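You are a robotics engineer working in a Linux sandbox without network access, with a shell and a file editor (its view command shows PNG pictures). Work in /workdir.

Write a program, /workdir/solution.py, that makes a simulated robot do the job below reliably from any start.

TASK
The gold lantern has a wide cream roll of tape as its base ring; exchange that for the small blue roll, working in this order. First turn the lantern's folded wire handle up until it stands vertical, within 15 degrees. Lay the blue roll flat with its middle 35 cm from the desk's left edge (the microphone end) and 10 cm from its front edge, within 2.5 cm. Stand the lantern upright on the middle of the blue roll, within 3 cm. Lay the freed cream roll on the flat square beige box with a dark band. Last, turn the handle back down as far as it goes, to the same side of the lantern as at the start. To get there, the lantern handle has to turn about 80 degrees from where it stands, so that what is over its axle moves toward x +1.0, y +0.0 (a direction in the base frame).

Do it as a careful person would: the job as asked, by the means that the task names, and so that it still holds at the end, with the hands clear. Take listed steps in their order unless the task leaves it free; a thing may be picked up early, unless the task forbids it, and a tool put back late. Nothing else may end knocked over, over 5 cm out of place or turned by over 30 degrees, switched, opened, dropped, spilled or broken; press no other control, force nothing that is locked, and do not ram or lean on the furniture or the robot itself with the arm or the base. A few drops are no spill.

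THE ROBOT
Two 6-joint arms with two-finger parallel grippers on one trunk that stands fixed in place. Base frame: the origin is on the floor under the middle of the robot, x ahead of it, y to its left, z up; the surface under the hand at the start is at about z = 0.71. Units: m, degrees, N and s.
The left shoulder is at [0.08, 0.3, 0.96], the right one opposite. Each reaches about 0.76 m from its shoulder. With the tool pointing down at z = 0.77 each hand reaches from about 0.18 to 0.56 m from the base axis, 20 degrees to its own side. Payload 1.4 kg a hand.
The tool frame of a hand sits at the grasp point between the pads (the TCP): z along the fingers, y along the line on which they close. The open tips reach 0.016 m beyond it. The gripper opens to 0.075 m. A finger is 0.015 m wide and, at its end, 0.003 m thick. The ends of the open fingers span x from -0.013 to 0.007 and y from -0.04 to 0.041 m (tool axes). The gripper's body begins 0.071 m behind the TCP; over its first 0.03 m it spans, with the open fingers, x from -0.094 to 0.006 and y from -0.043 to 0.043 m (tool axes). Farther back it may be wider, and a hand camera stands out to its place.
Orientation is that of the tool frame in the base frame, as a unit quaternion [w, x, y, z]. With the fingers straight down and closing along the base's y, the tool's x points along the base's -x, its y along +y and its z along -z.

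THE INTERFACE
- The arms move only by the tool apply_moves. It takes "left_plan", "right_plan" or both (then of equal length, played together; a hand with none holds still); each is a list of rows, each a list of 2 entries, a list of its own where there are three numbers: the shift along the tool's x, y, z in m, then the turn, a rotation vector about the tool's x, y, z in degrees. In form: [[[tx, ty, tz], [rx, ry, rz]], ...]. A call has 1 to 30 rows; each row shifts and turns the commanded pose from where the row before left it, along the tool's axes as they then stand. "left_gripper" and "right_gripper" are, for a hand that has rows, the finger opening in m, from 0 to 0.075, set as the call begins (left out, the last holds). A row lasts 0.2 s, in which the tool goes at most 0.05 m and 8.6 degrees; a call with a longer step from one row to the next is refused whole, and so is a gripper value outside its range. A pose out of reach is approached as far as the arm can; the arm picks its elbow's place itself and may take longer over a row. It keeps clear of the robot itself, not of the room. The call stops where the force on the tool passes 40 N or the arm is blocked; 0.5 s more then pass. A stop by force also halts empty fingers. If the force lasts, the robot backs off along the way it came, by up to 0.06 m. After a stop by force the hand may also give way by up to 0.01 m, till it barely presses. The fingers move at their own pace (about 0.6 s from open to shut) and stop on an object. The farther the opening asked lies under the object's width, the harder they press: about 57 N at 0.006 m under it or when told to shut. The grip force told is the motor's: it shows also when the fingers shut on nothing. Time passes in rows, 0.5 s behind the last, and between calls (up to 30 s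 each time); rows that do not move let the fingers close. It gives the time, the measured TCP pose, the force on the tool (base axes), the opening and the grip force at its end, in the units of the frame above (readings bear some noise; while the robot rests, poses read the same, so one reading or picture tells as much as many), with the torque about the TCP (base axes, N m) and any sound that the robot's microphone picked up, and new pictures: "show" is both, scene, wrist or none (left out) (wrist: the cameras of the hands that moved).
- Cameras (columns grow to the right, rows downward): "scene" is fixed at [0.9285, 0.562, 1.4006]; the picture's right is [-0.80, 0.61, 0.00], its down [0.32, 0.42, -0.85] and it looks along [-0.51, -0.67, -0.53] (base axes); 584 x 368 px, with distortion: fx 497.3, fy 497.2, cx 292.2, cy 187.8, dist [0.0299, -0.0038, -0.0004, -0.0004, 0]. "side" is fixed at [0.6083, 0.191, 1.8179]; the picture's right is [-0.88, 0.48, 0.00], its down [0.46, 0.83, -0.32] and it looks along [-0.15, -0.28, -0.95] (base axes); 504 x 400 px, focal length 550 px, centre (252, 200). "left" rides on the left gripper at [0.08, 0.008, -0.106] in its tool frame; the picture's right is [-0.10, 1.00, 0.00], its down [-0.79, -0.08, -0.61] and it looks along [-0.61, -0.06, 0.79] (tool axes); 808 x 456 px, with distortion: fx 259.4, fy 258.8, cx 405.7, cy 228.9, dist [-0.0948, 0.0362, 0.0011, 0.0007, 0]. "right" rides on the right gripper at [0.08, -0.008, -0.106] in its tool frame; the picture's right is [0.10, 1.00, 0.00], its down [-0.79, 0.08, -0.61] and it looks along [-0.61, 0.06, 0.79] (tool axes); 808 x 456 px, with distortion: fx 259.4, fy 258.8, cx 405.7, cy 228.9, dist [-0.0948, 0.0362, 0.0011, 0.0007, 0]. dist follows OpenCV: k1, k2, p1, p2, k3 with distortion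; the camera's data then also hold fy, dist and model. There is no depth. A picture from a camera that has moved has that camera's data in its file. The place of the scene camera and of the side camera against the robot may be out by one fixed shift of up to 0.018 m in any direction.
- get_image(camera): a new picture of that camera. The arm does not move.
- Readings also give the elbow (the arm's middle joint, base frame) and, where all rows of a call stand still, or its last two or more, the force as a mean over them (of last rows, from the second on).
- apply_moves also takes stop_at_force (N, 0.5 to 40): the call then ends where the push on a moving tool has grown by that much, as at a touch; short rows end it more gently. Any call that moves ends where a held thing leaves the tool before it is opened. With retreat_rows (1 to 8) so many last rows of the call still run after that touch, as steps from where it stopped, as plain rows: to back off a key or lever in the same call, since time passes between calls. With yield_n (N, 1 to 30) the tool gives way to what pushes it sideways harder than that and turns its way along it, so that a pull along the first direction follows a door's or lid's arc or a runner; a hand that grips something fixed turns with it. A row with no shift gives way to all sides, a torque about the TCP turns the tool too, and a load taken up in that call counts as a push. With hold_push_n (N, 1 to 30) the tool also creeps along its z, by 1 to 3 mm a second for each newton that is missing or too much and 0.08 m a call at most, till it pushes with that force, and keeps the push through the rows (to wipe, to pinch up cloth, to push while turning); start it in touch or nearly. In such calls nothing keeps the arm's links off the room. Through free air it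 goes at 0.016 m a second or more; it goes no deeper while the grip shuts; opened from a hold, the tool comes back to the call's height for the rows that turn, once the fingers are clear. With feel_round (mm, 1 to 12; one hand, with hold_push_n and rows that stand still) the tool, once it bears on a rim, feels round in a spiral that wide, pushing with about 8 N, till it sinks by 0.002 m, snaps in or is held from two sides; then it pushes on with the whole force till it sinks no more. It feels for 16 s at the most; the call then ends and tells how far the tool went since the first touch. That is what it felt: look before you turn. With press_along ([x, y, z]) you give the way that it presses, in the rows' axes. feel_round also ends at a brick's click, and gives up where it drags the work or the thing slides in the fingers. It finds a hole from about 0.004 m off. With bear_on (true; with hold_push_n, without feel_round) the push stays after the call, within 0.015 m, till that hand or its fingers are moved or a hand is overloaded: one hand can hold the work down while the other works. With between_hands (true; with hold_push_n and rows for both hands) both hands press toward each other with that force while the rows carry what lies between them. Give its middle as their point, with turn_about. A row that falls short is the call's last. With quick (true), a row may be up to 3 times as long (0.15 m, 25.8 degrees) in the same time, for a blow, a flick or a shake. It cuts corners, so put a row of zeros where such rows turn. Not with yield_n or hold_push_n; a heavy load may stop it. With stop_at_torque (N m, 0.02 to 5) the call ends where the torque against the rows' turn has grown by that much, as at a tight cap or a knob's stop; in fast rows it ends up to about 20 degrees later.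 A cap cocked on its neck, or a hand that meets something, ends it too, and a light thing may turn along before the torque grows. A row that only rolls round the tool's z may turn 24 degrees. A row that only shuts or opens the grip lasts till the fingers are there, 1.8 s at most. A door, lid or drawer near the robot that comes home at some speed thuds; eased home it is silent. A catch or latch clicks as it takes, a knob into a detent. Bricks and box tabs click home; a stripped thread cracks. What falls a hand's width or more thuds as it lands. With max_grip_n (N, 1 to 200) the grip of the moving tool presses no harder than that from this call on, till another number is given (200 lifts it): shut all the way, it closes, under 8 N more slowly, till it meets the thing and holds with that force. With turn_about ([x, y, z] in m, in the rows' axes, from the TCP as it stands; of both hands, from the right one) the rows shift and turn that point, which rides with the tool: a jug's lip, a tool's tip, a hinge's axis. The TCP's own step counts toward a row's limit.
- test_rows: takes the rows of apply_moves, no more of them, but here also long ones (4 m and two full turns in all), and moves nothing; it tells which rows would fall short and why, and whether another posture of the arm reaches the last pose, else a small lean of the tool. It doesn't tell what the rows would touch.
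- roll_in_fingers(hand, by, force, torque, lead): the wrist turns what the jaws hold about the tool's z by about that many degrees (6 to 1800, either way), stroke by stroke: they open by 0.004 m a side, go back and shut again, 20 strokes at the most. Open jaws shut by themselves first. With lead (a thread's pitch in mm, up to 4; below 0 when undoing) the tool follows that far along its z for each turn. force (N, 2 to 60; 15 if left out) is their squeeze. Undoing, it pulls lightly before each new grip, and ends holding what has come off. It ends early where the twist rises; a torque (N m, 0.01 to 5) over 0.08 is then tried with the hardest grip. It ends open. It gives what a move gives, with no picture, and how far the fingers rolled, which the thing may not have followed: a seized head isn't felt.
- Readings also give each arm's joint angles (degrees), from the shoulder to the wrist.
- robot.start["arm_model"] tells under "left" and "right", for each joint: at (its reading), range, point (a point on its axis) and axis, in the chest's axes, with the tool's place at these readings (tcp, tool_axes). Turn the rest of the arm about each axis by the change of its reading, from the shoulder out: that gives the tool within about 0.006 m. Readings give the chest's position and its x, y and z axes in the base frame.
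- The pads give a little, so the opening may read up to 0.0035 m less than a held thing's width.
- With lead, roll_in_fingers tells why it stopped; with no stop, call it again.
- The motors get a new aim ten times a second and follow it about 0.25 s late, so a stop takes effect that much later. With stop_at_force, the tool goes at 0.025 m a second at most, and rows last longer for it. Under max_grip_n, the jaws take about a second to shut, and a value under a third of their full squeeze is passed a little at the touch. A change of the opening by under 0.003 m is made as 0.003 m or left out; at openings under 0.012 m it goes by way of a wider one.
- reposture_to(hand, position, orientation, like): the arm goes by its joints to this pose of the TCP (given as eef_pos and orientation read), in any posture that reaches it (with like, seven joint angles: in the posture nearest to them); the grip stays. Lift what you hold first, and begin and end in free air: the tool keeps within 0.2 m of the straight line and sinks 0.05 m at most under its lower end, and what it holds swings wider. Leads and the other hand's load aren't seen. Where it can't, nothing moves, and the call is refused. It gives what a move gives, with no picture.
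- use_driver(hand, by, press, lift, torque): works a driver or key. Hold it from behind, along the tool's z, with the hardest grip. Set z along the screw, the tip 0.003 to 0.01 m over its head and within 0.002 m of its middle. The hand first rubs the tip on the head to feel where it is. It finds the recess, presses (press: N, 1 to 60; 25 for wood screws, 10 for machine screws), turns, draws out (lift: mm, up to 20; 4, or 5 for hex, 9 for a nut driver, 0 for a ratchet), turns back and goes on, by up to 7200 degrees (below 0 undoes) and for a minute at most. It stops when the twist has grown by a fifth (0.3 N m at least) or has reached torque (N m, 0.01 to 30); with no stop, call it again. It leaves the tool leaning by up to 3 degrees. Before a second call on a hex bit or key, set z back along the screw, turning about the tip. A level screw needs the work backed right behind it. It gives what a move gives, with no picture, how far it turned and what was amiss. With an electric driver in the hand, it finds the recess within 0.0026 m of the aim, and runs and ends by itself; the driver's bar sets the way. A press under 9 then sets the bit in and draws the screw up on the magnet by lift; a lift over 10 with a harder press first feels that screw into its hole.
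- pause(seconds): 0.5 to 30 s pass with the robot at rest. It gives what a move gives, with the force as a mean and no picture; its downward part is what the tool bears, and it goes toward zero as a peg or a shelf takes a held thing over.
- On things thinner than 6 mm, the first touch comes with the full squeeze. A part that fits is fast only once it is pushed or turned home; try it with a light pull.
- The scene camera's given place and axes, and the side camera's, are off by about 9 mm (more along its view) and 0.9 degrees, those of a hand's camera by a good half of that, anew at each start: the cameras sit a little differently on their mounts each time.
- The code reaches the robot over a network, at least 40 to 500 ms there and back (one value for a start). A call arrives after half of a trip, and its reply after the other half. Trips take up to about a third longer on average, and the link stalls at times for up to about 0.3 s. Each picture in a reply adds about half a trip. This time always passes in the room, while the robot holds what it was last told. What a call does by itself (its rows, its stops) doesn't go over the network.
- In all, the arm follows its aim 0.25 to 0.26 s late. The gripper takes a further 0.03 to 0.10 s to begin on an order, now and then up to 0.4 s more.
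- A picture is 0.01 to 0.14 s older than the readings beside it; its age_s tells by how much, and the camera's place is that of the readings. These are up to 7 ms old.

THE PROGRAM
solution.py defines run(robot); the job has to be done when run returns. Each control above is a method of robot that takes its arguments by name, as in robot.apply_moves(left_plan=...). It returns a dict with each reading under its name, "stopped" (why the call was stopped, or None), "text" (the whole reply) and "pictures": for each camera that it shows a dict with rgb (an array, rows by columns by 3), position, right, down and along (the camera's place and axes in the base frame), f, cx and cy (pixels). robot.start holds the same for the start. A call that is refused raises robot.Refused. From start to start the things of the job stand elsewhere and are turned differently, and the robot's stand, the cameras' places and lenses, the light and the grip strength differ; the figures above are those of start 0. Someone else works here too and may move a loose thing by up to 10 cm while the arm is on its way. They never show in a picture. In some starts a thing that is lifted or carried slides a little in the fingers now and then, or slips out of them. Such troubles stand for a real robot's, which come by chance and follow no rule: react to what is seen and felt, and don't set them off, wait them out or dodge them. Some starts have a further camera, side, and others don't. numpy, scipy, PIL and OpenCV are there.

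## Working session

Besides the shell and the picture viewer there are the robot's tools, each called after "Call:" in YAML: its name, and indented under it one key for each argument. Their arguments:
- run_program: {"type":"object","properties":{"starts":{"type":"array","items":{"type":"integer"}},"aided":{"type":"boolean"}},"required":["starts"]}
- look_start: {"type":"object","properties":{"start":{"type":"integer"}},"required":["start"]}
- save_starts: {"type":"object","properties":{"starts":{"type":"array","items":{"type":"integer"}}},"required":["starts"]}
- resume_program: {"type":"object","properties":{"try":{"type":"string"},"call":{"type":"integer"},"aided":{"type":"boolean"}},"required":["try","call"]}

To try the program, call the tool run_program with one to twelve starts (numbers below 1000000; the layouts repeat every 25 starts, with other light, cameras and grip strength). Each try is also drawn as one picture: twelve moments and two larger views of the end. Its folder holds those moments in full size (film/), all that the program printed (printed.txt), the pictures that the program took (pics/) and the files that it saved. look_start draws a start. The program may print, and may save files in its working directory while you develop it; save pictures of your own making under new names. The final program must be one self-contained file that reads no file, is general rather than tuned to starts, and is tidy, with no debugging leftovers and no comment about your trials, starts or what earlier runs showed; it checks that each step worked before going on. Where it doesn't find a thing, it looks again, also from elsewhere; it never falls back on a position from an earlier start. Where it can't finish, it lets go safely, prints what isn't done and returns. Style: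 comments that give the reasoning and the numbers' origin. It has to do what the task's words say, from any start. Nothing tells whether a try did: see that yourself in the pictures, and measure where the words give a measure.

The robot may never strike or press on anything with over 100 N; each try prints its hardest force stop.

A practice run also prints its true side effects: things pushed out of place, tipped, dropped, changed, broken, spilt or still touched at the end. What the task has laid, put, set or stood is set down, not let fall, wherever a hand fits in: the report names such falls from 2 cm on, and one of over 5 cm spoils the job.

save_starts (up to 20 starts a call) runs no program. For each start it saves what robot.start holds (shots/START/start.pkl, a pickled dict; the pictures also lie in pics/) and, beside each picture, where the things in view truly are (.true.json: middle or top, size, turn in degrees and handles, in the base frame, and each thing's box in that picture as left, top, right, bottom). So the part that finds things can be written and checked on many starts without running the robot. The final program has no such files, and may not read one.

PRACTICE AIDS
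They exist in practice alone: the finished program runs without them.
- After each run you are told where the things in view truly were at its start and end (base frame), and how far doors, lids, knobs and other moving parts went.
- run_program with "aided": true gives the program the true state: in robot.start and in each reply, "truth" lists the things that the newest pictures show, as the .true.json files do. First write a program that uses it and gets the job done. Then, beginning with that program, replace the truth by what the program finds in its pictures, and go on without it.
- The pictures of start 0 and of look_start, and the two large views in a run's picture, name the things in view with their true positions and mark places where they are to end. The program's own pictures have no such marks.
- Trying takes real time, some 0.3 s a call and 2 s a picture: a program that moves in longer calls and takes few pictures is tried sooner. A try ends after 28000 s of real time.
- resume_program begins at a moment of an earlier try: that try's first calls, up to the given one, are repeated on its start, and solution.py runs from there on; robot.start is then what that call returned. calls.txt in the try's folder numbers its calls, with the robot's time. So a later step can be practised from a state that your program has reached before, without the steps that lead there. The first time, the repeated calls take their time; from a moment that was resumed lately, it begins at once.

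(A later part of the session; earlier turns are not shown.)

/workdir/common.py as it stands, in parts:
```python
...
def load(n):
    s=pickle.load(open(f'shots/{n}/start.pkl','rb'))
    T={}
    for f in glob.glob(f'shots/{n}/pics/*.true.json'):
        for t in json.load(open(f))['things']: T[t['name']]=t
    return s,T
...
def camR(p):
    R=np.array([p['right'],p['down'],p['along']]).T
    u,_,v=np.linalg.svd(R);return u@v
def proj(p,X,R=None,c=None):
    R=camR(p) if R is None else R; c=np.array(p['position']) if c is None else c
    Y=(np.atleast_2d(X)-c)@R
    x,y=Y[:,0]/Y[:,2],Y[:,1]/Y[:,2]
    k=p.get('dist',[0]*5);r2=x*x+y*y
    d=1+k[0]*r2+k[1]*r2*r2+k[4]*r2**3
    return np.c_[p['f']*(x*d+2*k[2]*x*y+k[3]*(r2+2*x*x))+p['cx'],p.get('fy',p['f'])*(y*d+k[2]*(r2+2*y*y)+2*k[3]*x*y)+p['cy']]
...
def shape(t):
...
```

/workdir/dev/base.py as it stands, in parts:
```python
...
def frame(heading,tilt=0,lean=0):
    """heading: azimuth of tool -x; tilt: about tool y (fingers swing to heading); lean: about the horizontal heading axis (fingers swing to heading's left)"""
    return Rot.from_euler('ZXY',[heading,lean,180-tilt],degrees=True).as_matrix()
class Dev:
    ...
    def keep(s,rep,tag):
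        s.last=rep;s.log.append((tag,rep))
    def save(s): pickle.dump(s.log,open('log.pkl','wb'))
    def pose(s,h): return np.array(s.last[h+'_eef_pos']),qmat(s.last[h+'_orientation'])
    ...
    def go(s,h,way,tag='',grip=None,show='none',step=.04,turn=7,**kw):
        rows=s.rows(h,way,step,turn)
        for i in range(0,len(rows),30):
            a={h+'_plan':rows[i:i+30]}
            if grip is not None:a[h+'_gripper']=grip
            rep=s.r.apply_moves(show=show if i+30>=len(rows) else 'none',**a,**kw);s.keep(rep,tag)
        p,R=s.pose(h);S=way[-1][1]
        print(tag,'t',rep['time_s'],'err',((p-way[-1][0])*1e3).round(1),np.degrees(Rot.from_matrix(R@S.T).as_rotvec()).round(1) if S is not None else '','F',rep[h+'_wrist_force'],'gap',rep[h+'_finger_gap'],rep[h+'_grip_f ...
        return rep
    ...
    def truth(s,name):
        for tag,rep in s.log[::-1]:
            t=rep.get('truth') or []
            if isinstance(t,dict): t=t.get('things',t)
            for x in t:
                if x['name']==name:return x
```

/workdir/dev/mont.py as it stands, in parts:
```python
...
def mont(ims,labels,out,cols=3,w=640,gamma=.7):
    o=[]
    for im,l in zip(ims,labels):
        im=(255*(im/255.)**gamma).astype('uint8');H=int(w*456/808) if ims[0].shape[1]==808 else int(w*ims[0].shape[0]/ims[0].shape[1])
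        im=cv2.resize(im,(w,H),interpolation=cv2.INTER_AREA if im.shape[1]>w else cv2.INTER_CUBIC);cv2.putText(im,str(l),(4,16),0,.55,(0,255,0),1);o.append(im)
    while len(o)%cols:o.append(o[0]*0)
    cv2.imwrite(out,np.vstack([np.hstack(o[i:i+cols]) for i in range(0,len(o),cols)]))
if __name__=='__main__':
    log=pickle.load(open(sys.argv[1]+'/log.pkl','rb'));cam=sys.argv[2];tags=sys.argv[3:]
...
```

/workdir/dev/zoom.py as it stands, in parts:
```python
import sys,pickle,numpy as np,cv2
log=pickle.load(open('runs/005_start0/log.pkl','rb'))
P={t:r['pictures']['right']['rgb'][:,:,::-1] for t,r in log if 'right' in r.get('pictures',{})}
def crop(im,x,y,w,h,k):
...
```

View /workdir/pics/v.jpg

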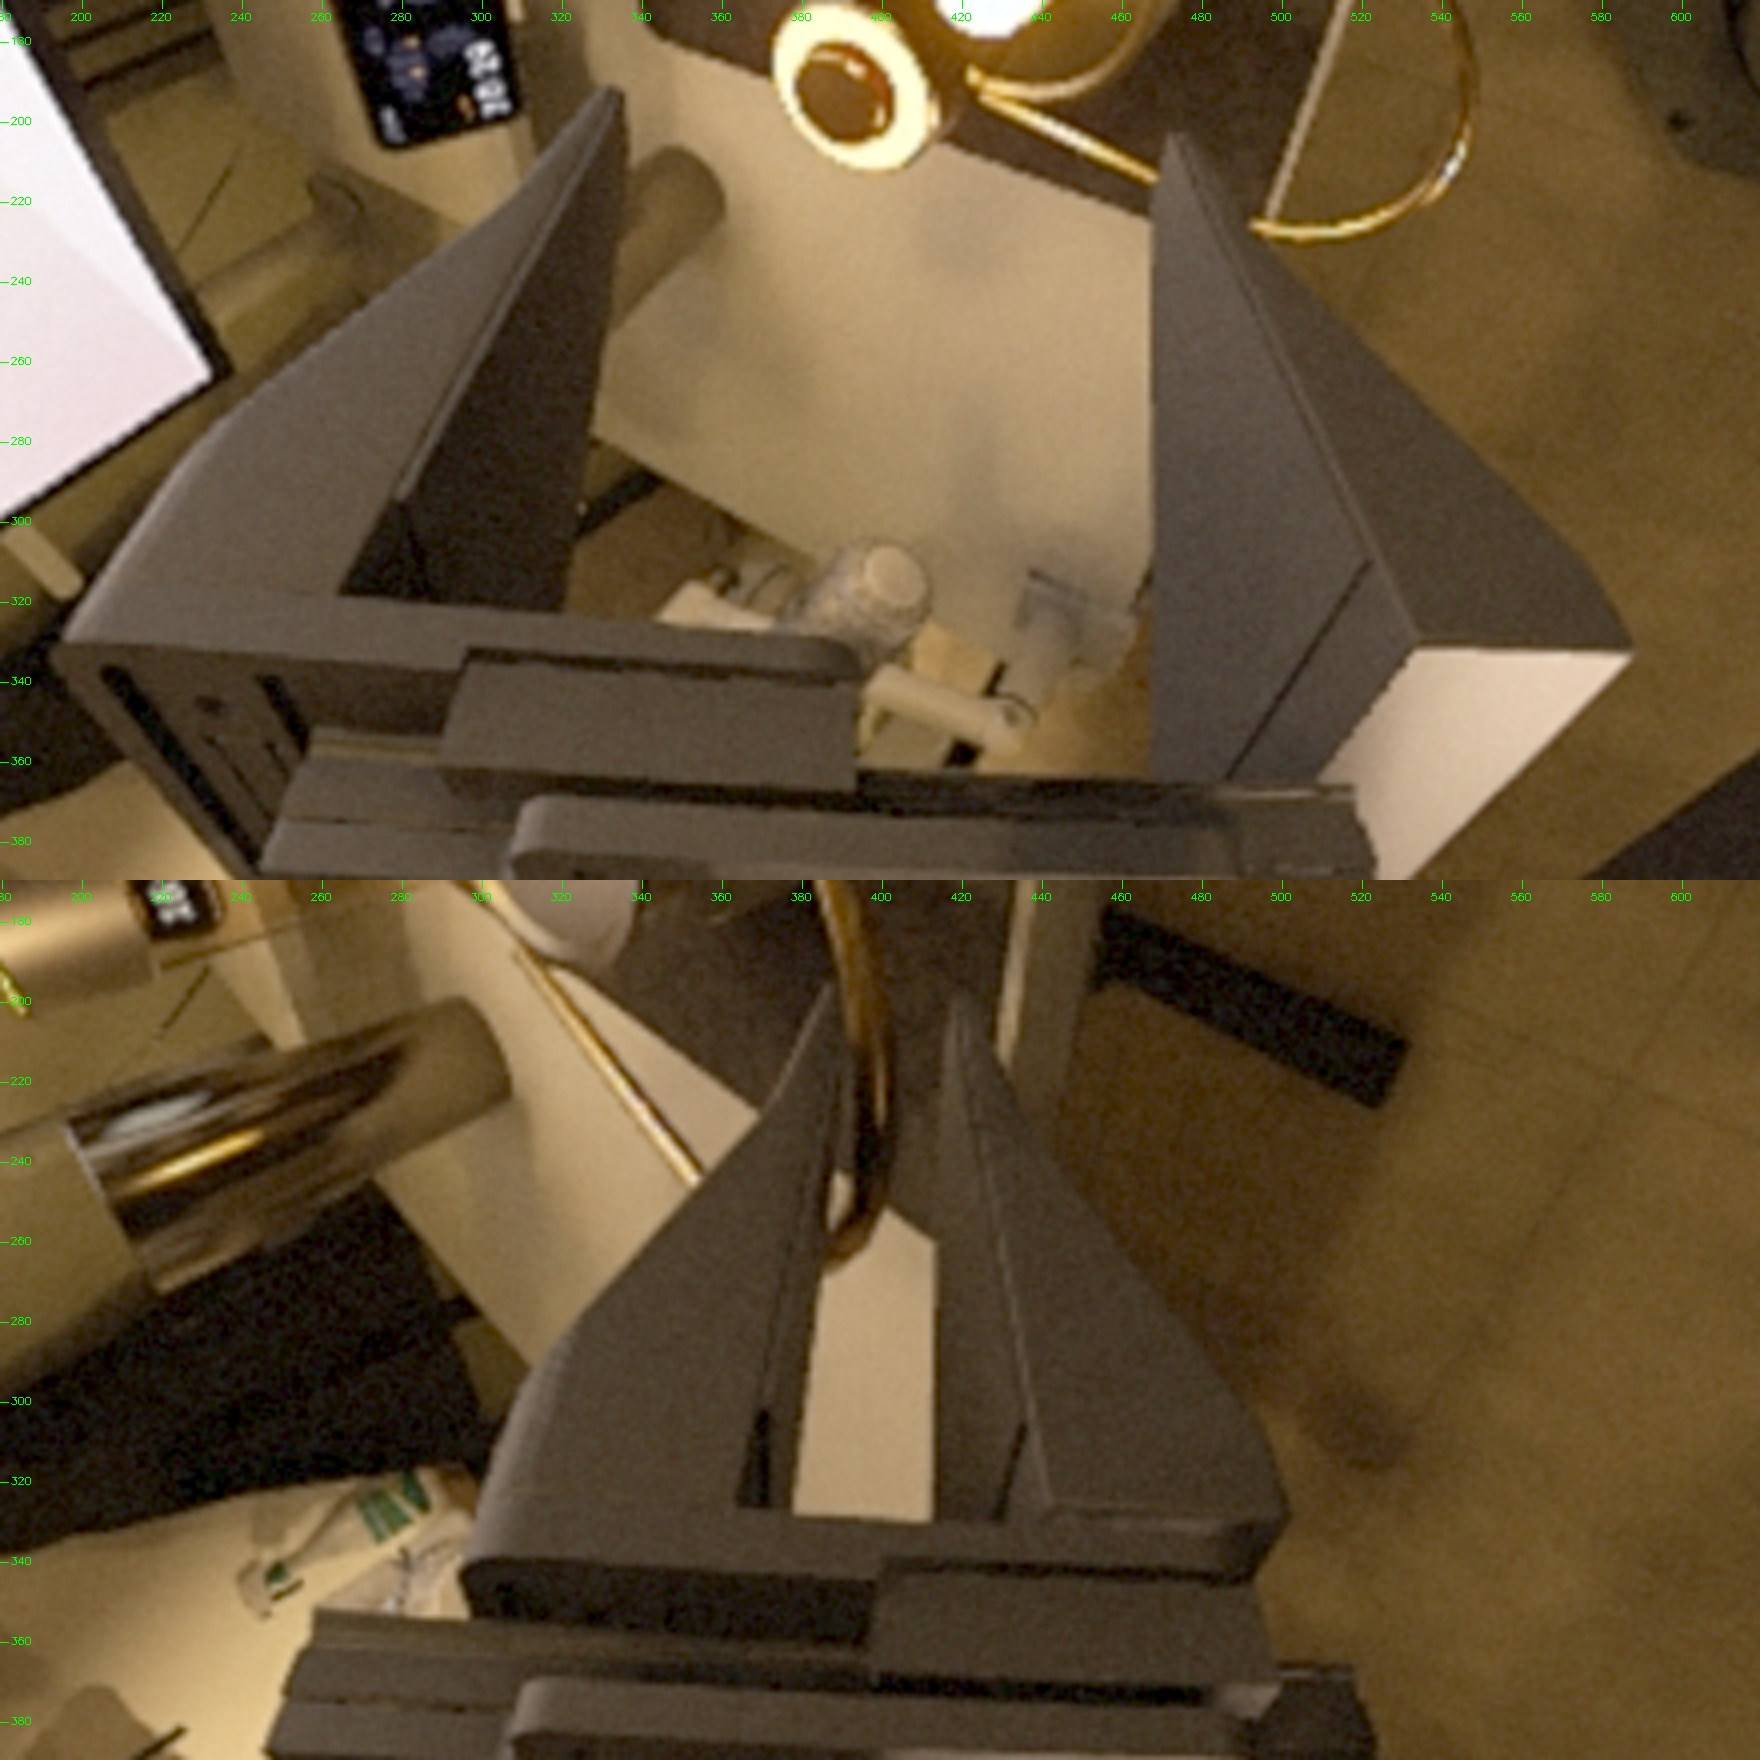

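```bash
cd /workdir; cat > dev/vis0.py <<'E'
import sys;sys.path.insert(0,'/workdir')
from common import *
from scipy.ndimage import maximum_filter1d,gaussian_filter1d
def qmat(q): return Rot.from_quat([q[1],q[2],q[3],q[0]]).as_matrix()
def rv(w): return Rot.from_rotvec(w).as_matrix()
def lens(p,Y):
    z=np.maximum(Y[...,2],1e-3);x,y=Y[...,0]/z,Y[...,1]/z
    k=p.get('dist',[0]*5);r2=np.minimum(x*x+y*y,6)
    d=1+k[0]*r2+k[1]*r2*r2
    return np.stack([p['f']*(x*d+2*k[2]*x*y+k[3]*(r2+2*x*x))+p['cx'],p.get('fy',p['f'])*(y*d+k[2]*(r2+2*y*y)+2*k[3]*x*y)+p['cy']],-1)
def rays(p,u):
    K=np.array([[p['f'],0,p['cx']],[0,p.get('fy',p['f']),p['cy']],[0,0,1]])
    x=cv2.undistortPointsIter(np.array(u,float).reshape(-1,1,2),K,np.array(p.get('dist',[0]*5),float),None,None,(3,40,1e-8))[:,0]
    return np.c_[x,np.ones(len(x))]
def logim(p): return cv2.GaussianBlur(np.log(p['rgb'].astype('f4').mean(2)+12),(0,0),.8)
def segs(P,step):
    P=np.array(P,float);o=[]
    for a,b in zip(P[:-1],P[1:]):
        n=max(1,int(np.linalg.norm(b-a)/step));t=np.linspace(0,1,n+1)[:,None];q=a+(b-a)*t;o.append(np.stack([q[:-1],q[1:]],1))
    return np.concatenate(o)
def profile(img,U,reach):
    t=U[:,1]-U[:,0];n=np.c_[t[:,1],-t[:,0]];n/=np.linalg.norm(n,axis=1)[:,None]+1e-9
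    s=np.arange(-reach-1,reach+2)
    g=0
    for w in(.17,.5,.83):
        q=(U[:,0]+t*w)[:,None]+n[:,None]*s[:,None]
        g=g+cv2.remap(img,q[...,0].astype('f4'),q[...,1].astype('f4'),cv2.INTER_LINEAR,borderMode=cv2.BORDER_CONSTANT,borderValue=np.nan)
    return np.nan_to_num(g[:,2:]-g[:,:-2])/3,n
def fit(img,model,sigma,sign,ok,reach=40,x0=None,seed=0,g0=.12):
    sigma=np.array(sigma,float);x=np.zeros(len(sigma)) if x0 is None else x0/sigma;rng=np.random.default_rng(seed);P=len(x)
    def lin(x,reach):
        U=model(x*sigma);g,n=profile(img,U,reach);m=U.mean(1)
        J=np.stack([((model((x+e*.01)*sigma).mean(1)-m)*n).sum(1)*100 for e in np.eye(P)],1)
        g=np.where(sign[:,None]==0,abs(g),np.maximum(g*sign[:,None],0))*ok(U)[:,None]
        return g,J
    if reach>6:
        g,J=lin(x,reach);keep=g.max(1)>0;g,J=g[keep],J[keep];r=g*g/(g*g+g0*g0)
        D=rng.normal(size=(3000,P))*1.2-x
        for w in(6,4,3,2,1.5,1,.7):
            rr=gaussian_filter1d(maximum_filter1d(r,int(w)*2+1,axis=1),w/2+.3,axis=1);rr[:,[0,-1]]=0
            S=rr[np.arange(len(J)),np.clip(np.rint(D@J.T)+reach,0,2*reach).astype(int)].sum(1)-.5*((D+x)**2).sum(1)
            top=D[np.argsort(-S)[:30]]
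            H=J.T@J/len(J)/(w*.5)**2*P+np.eye(P)*4
            D=np.vstack([top,np.repeat(top,40,0)+rng.normal(size=(1200,P))@np.linalg.inv(np.linalg.cholesky(H))])
        x=x+top[0]
    for w in(4,3,2,2):
        g,J=lin(x,w+1);s=np.arange(-w-1,w+2);i=np.arange(len(g))
        k=np.clip((g*np.exp(-.5*(s/w)**2)).argmax(1),1,2*w+1);a,b,c=g[i,k-1],g[i,k],g[i,k+1]
        d=s[k]+np.clip(.5*(a-c)/np.minimum(a-2*b+c,-1e-6),-1,1);q=b*b/(b*b+g0*g0)*(b>=np.maximum(a,c))
        dx=np.zeros(P)
        for _ in range(6):
            e=d-J@dx;W=q/(1+(e/.7)**2)**2 if _>1 else q/(1+(e/2)**2)
            H=J.T@(J*W[:,None])+np.eye(P);dx=np.linalg.solve(H,J.T@(W*d)-x)
        x=x+dx
    return x*sigma,q/(1+(e/1.)**2)**2,np.linalg.inv(H)*np.outer(sigma,sigma),e
def free(p,U):
    H,W=p['rgb'].shape[:2];m=U.mean(1)
    return (m[:,0]>3)&(m[:,0]<W-4)&(m[:,1]>3)&(m[:,1]<H-4)&(np.linalg.norm(U[:,1]-U[:,0],axis=1)<60)
def matsegs(c,yaw,z=.7115):
    a=np.radians(yaw+90);R=np.array([[np.cos(a),-np.sin(a),0],[np.sin(a),np.cos(a),0],[0,0,1]])
    d,w,r=.171,.35,.015
    S=[segs([[-d,-w+r,0],[-d,w-r,0]],.012),segs([[-d+r,w,0],[d-r,w,0]],.008),segs([[d,w-r,0],[d,-w+r,0]],.012),segs([[d-r,-w,0],[-d+r,-w,0]],.012),segs([[-d-.001,w+.28,0],[-d-.001,w+.01,0]],.012)]
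    lab=np.concatenate([np.full(len(s),i) for i,s in enumerate(S)])
    return np.concatenate(S)@R.T+[c[0],c[1],z],lab
def localize(p,tcp,mat,yaw):
    S,lab=matsegs(mat,yaw);R0=camR(p);c0=p['position'];img=logim(p)
    def cam(x): D=rv(x[:3]);return D@R0,tcp+x[3:]+D@(c0-tcp)
    def model(x): R,c=cam(x);return lens(p,(S-c)@R)
    def ok(U):
        m=U.mean(1);return free(p,U)&~((m[:,1]>330)&(abs(m[:,0]-400)<200))
    x,q,C,e=fit(img,model,[.05]*3+[.006]*3,np.ones(len(S)),ok)
    return x,q,C,e,lab,cam(x),model(x)
def draw(p,U,q,k=1):
    im=(255*(p['rgb'][:,:,::-1]/255.)**.7).astype('uint8');im=cv2.resize(im,None,fx=k,fy=k,interpolation=cv2.INTER_CUBIC)
    for u,w in zip(U,q):
        if abs(u).max()<2000: cv2.circle(im,tuple(((u.mean(0)+.5)*k*16-8).astype(int)),16,(0,255,0) if w>.3 else (0,0,255),-1,cv2.LINE_AA,4)
    return im
if __name__=='__main__':
    import time
    log=pickle.load(open('runs/005_start0/log.pkl','rb'));ims=[];ls=[]
    for t,r in log:
        if 'right' in r.get('pictures',{}) and 'right_eef_pos' in r:
            p=r['pictures']['right'];tcp=np.array(r['right_eef_pos']);Rt=qmat(r['right_orientation']);t0=time.time()
            x,q,C,e,lab,_,U=localize(p,tcp,[.563,-.342],-90)
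            print(f'{t:6}',np.degrees(x[:3]).round(1),(x[3:]*1e3).round(0),'tool',np.degrees(Rt.T@x[:3]).round(1),(Rt.T@x[3:]*1e3).round(0),'sd',np.degrees(np.sqrt(np.diag(C))[:3]).max().round(1),(np.sqrt(np.diag(C))[3:]*1e3).max().round(1),[int(q[lab==i].sum()) for i in range(5)],np.delete(r['right_joint angles'],2).round())
            ims.append(draw(p,U,q));ls.append(t)
    from mont import mont
    mont(ims[1:19:2],ls[1:19:2],'pics/v.jpg',gamma=1)
E
python3 dev/vis0.py
```

```text
start  [ 1.5 -1.1 -3.2] [1. 0. 1.] tool [-1.5 -1.1  3.2] [-1.  0. -1.] sd 0.2 2.6 [52, 26, 21, 25, 0] [-0. 27. 93. 60. 90. -0.]
a0     [ 1.4 -1.3 -3.3] [0. 2. 2.] tool [-1.4 -1.3  3.3] [-0.  2. -2.] sd 0.2 2.6 [51, 24, 26, 24, 0] [ 0. 26. 68. 86. 90. -0.]
a1     [ 1.8 -0.1 -2.8] [-1.  6.  1.] tool [-0.8 -0.1  3.3] [ 1.  6. -1.] sd 0.2 2.1 [17, 18, 34, 14, 10] [28.  5. 95. 63. 99. 27.]
a2     [ 1.8  0.3 -2.5] [ 2.  2. -3.] tool [-0.9 -0.3  3. ] [-1.  1.  4.] sd 0.6 4.2 [0, 37, 40, 0, 20] [37. 24. 69. 66. 96. 17.]
a3     [ 1.7  1.1 -2.2] [-0. -0. -2.] tool [-0.6 -0.6  2.9] [1. 0. 1.] sd 0.6 3.8 [0, 30, 13, 0, 15] [ 39.  27.  69.  55.  84. -10.]
a4     [ 2.9  0.1 -1.4] [-6. -1.  1.] tool [-0.1 -1.8  2.7] [ 1.  5. -3.] sd 0.4 3.3 [23, 21, 22, 0, 1] [ 28.   2. 105.  46. 103. -66.]
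a5     [ 2.1 -0.8 -2.7] [-4.  5.  2.] tool [ 0.1 -2.   2.9] [-2.  6. -2.] sd 0.3 3.5 [15, 30, 39, 0, 4] [ -2.  -2. 112.  55.  76. -46.]
a6     [ 1.8 -1.8 -2.7] [2. 2. 2.] tool [-2.  -0.7  3. ] [-1.  3. -2.] sd 0.2 2.0 [26, 0, 46, 14, 0] [-15.  31.  84.  56.  92.  14.]
a7     [ 1.7 -1.  -3.1] [1. 1. 1.] tool [-1.2 -1.   3.3] [-1.  1. -1.] sd 0.1 1.8 [34, 20, 19, 6, 0] [-0. 34. 96. 40. 90.  0.]
a8     [ 1.5 -0.9 -3.3] [1. 0. 1.] tool [-1.5 -1.   3.3] [-1.  0. -1.] sd 0.3 3.0 [51, 26, 13, 22, 0] [ 0. 28. 93. 60. 90.  0.]
pre1   [ 2.9  0.2 -1.7] [-2. -2. -8.] tool [-0.2 -0.8  3.2] [2. 7. 4.] sd 0.4 4.7 [7, 27, 9, 0, 10] [ 62.   6. 146.   3. 129. -37.]
pre2   [ 2.9  0.1 -1.4] [-3. -0. -7.] tool [-0.1 -1.   3. ] [1. 7. 3.] sd 0.4 4.7 [6, 27, 10, 0, 6] [ 59.  14. 145.  -7. 128. -40.]
at     [ 2.9 -0.  -1.6] [-2.  0. -7.] tool [ 0.  -0.9  3.1] [-0.  6.  3.] sd 0.4 4.7 [4, 22, 10, 0, 3] [ 53.  24. 142. -16. 125. -46.]
cage   [ 2.3  0.3 -1.1] [-4. -1. -4.] tool [-0.3 -0.9  2.4] [ 1.  6. -0.] sd 0.5 4.7 [12, 22, 10, 0, 0] [ 53.  24. 142. -17. 124. -47.]
arc60  [ 2.6  0.3 -0.9] [-6. -1. -4.] tool [-0.3 -1.2  2.4] [ 1.  7. -1.] sd 0.4 3.7 [17, 26, 17, 0, 0] [ 50.  15. 139.  -6. 122. -50.]
arc40  [ 2.6  0.3 -0.7] [-6. -1. -3.] tool [-0.3 -1.4  2.4] [ 1.  7. -2.] sd 0.6 4.1 [17, 25, 12, 0, 0] [ 45.  12. 129.   4. 120. -55.]
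arc20  [ 2.4  0.1 -1.4] [-5.  3. -4.] tool [-0.1 -0.7  2.7] [-3.  6. -1.] sd 0.6 3.2 [5, 15, 15, 0, 7] [ 39.  13. 119.   9. 116. -60.]
arc0   [ 2.9  0.1 -0.7] [-4.  0. -3.] tool [-0.2 -1.6  2.5] [-0.  5. -1.] sd 0.4 2.4 [14, 21, 16, 0, 0] [ 35.  22. 106.  13. 114. -64.]
pinch  [ 3.   0.2 -0.7] [-4. -1. -3.] tool [-0.2 -1.6  2.6] [ 1.  5. -1.] sd 0.4 2.4 [14, 22, 16, 0, 0] [ 35.  22. 106.  13. 113. -64.]
lift   [ 3.   0.3 -1. ] [-5. -1. -4.] tool [-0.3 -1.6  2.7] [ 1.  7. -0.] sd 0.4 2.4 [17, 26, 18, 0, 0] [ 35.  20. 104.  21. 112. -64.]
carry  [ 4.2 -1.4 -1.1] [-0.  5.  2.] tool [ 1.4 -2.3  3.7] [-5. -1. -1.] sd 1.0 4.9 [0, 37, 0, 0, 18] [ 52.  64.  23.  62. 124. -48.]
down   [ 1.8  0.6 -0.8] [-0.  1.  0.] tool [-0.6 -0.7  1.9] [-1.  0. -0.] sd 1.4 6.0 [0, 37, 0, 0, 18] [ 52.  59.  48.  40. 125. -48.]
back   [ 2.   1.9 -1.2] [ 4. -1. -5.] tool [-1.9 -0.5  2.3] [1. 1. 7.] sd 1.3 5.1 [0, 37, 1, 0, 20] [ 57.  49.  56.  46. 127. -42.]
away   [ 1.7 -0.1 -2.6] [-6.  7. -0.] tool [-0.2 -1.1  2.9] [1. 9. 0.] sd 0.4 3.9 [9, 31, 32, 0, 3] [ 27.   3.  95.  62.  86. -12.]
```

View /workdir/pics/v.jpg

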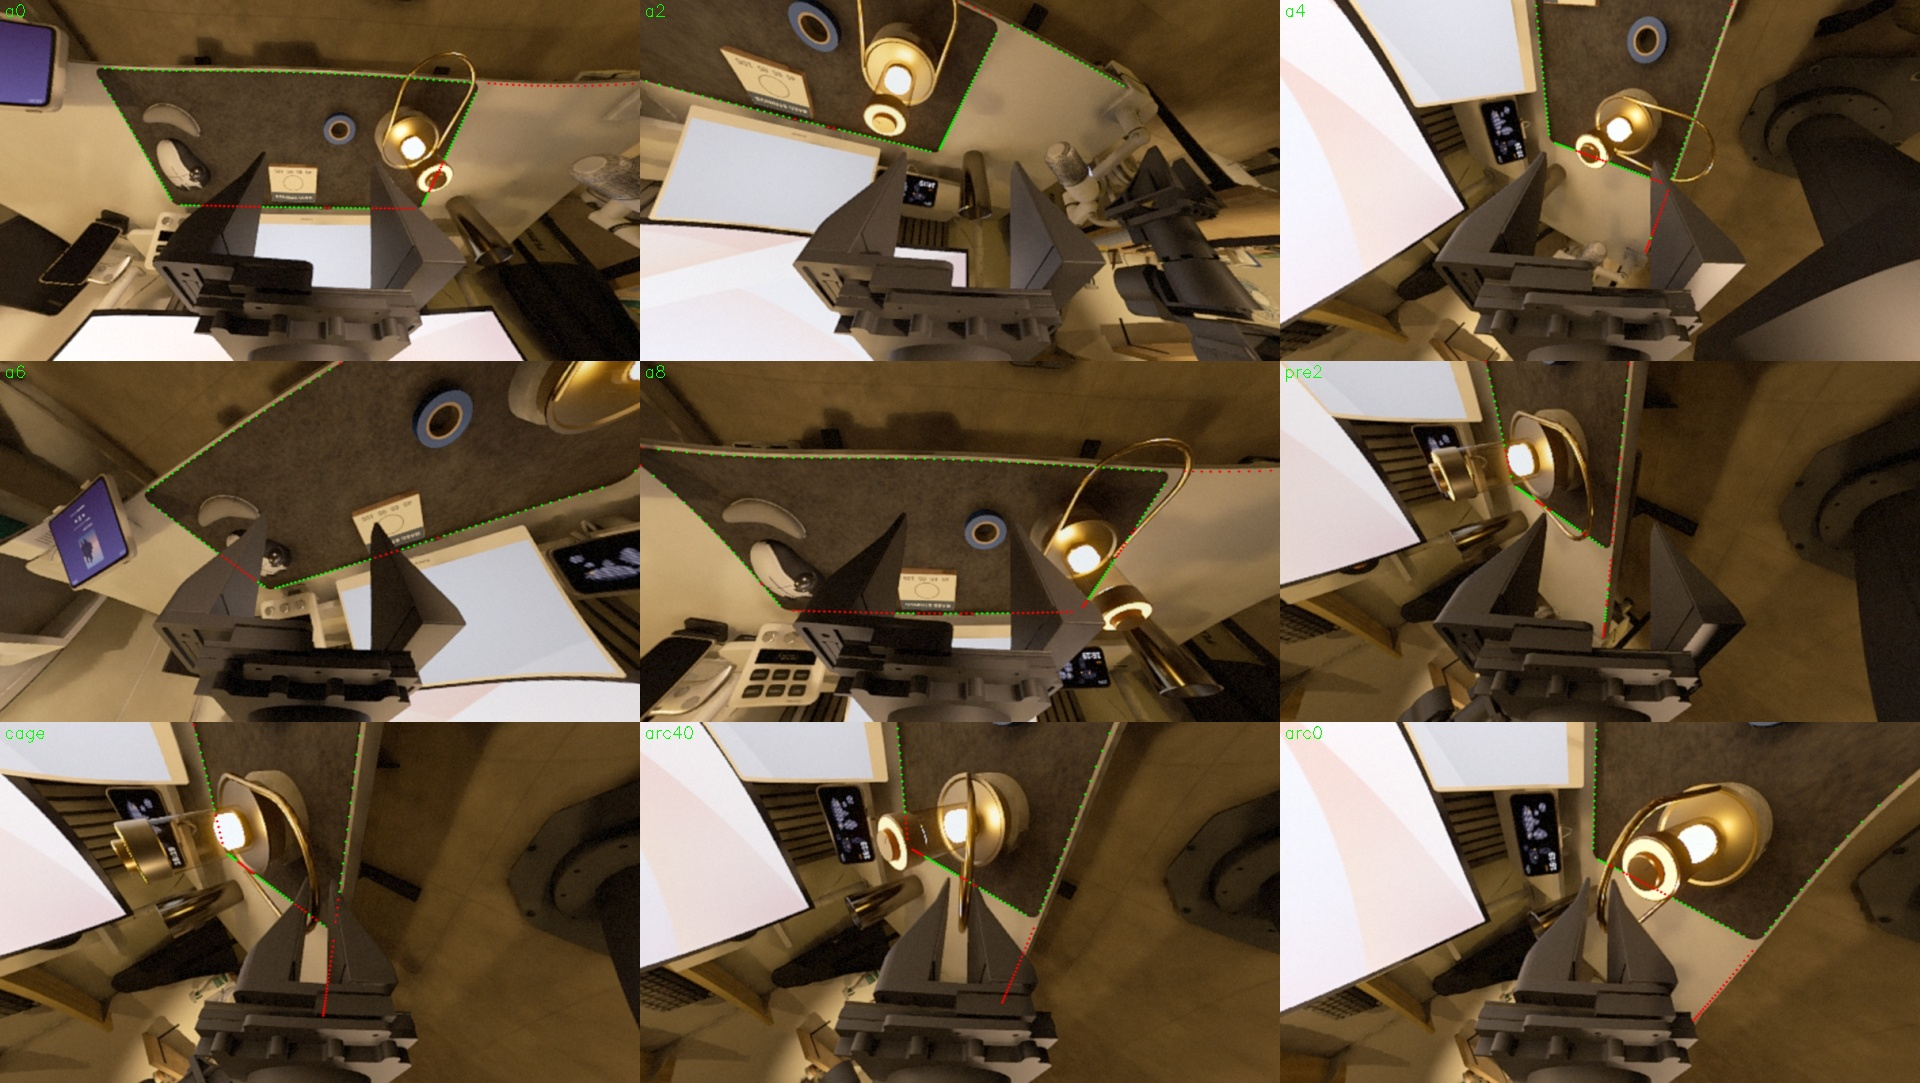

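```bash
cd /workdir; cat > dev/ortho.py <<'E'
from vis0 import *
def ortho(p,R,c,x0,x1,y0,y1,z,res):
    X,Y=np.meshgrid(np.arange(x1,x0,-res),np.arange(y1,y0,-res),indexing='ij')
    Q=(np.stack([X,Y,X*0+z],-1)-c)@R;u=lens(p,Q).astype('f4');u[Q[...,2]<.01]=-5
    im=cv2.remap((255*(p['rgb'][:,:,::-1]/255.)**.6).astype('uint8'),u[...,0],u[...,1],cv2.INTER_CUBIC)
    return im
log=pickle.load(open('runs/005_start0/log.pkl','rb'));o=[]
L={t:r for t,r in log if 'pictures' in r and 'right' in r['pictures'] and 'right_eef_pos' in r}
def grid(im,x1,y1,res):
    for x in(.39,.734):
        for y in np.arange(-.7,.5,.05): cv2.circle(im,(int(round((y1-y)/res)),int(round((x1-x)/res))),1,(0,255,0),-1)
    for y in(.008,.43,-.692):
        for x in np.arange(.39,.8,.02): cv2.circle(im,(int(round((y1-y)/res)),int(round((x1-x)/res))),1,(0,255,0),-1)
    return im
for t,h in(('a0','right'),('a1','right'),('start','left')):
    r=L[t];p=r['pictures'][h];x,q,C,e,lab,(R,c),U=localize(p,np.array(r[h+'_eef_pos']),[.563,-.342],-90)
    o.append(grid(ortho(p,R,c,.35,.76,-.74,.5,.7105,.0007),.76,.5,.0007))
o[0]=o[0][300:];o[1]=o[1][200:]
cv2.imwrite('pics/v.jpg',np.vstack(o))
E
python3 dev/ortho.py
```

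```text
(no output)
```

View /workdir/pics/v.jpg

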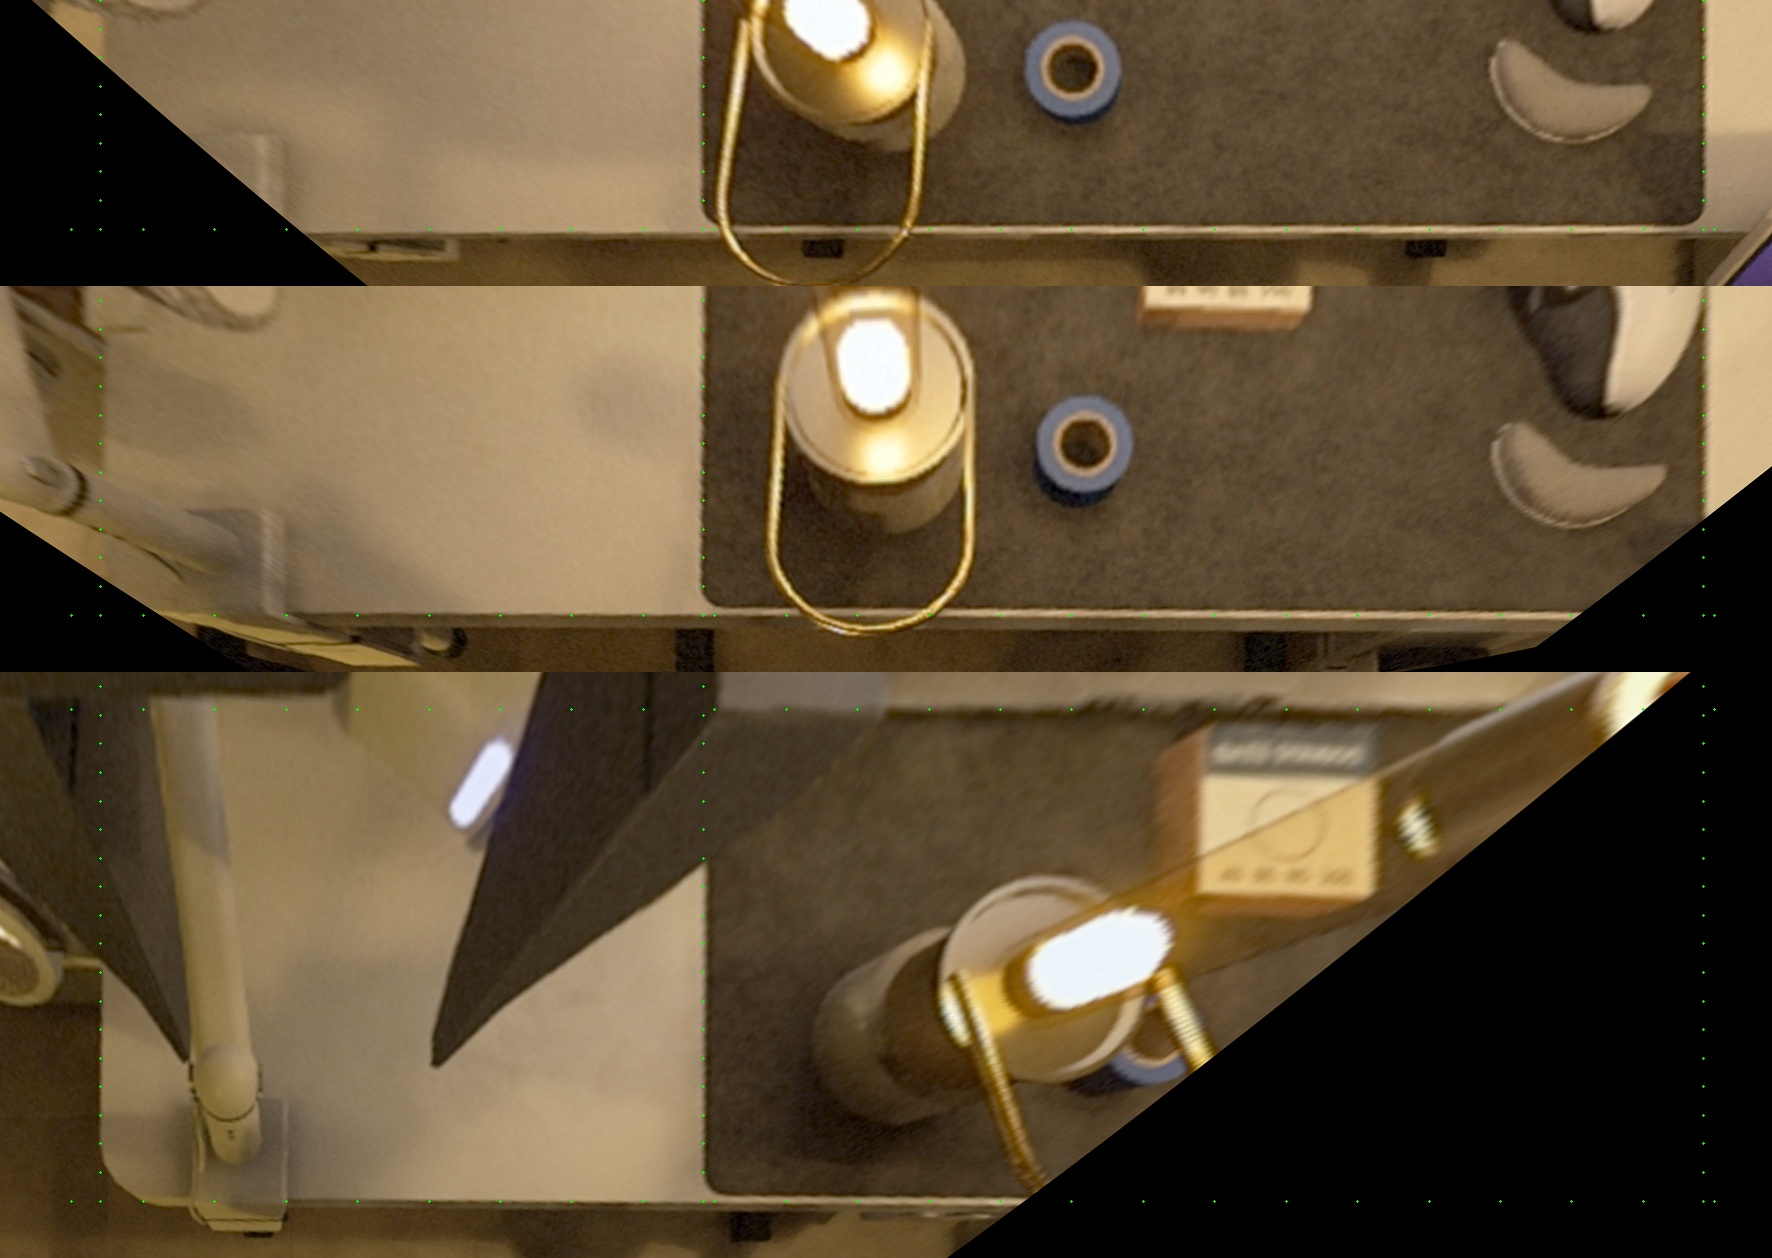

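```bash
cd /workdir; sed -i "s/rep=s.r.apply_moves(show=show if i+30>=len(rows) else 'none',\*\*a,\*\*kw);s.keep(rep,tag)/rep=s.r.apply_moves(show=show if i+30>=len(rows) else 'none',**a,**kw);rep['args']=a;s.keep(rep,tag)/" dev/base.py
cat > dev/e2.py <<'E'
import builtins
def run(robot):
    d=Dev(robot)
    global print
    print=lambda *a:None
    try:
        L=np.array(d.truth('table lantern')['centre']);o=np.array([L[0]-.45,L[1]+.12,0])
        h='left'
        p,R=d.pose(h)
        d.go(h,[(p+[0,0,.14],R)],'lup',show='wrist')
        for i,(p,R) in enumerate([((.36,.25,1.05),frame(0,15)),((.33,.15,1.05),frame(-20,20)),((.42,.3,1.03),frame(10,5))]):
            d.go(h,[(np.array(p)+o*[.5,1,0],R)],f'l{i}',show='wrist')
        d.go(h,[((.3,.35,1.05),frame(0,0))],'lpark')
        h='right'
        for i,(p,R) in enumerate([((.4,-.3,1.02),frame(0)),((.33,-.15,1.03),frame(0,15)),((.4,-.05,1.0),frame(20,10)),((.42,0.03,1.0),frame(50,20)),((.44,0.0,.97),frame(90,0,-35)),((.42,-.2,1.0),frame(90,0,-30)),((.3,-.17,.95),frame(90,0,-30)),
              ((.35,-.3,.95),frame(45,20)),((.45,-.45,.9),frame(-60,10)),((.48,-.33,.84),frame(0,20)),((.38,-.35,.82),frame(0,0)),((.42,-.3,.85),frame(60,0)),((.4,-.3,1.02),frame(0))]):
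            d.go(h,[(np.array(p)+o*[.5,1,0],R)],f'a{i}',show='wrist')
        p,R=d.pose(h)
        for ax in range(3):
            for s in [1]*4+[-1]*5:
                rep=robot.apply_moves(right_plan=[[(np.eye(3)[ax]*.003*s).tolist(),[0,0,0]]]);rep['args']={'right_plan':[[(np.eye(3)[ax]*.003*s).tolist(),[0,0,0]]]};d.keep(rep,f's{ax}')
        d.go('right',[((.4,-.08,1.02),frame(0))],'show')
        d.go('left',[((.36,.2,1.1),frame(-80,55))],'see',show='both')
        d.go('right',[((.4,-.08,1.02),frame(90))],'show2')
        d.go('left',[((.36,.2,1.1),frame(-80,55))],'see2',show='both')
    finally: d.save()
E
cat dev/base.py dev/e2.py > solution.py
```

```text
(no output)
```

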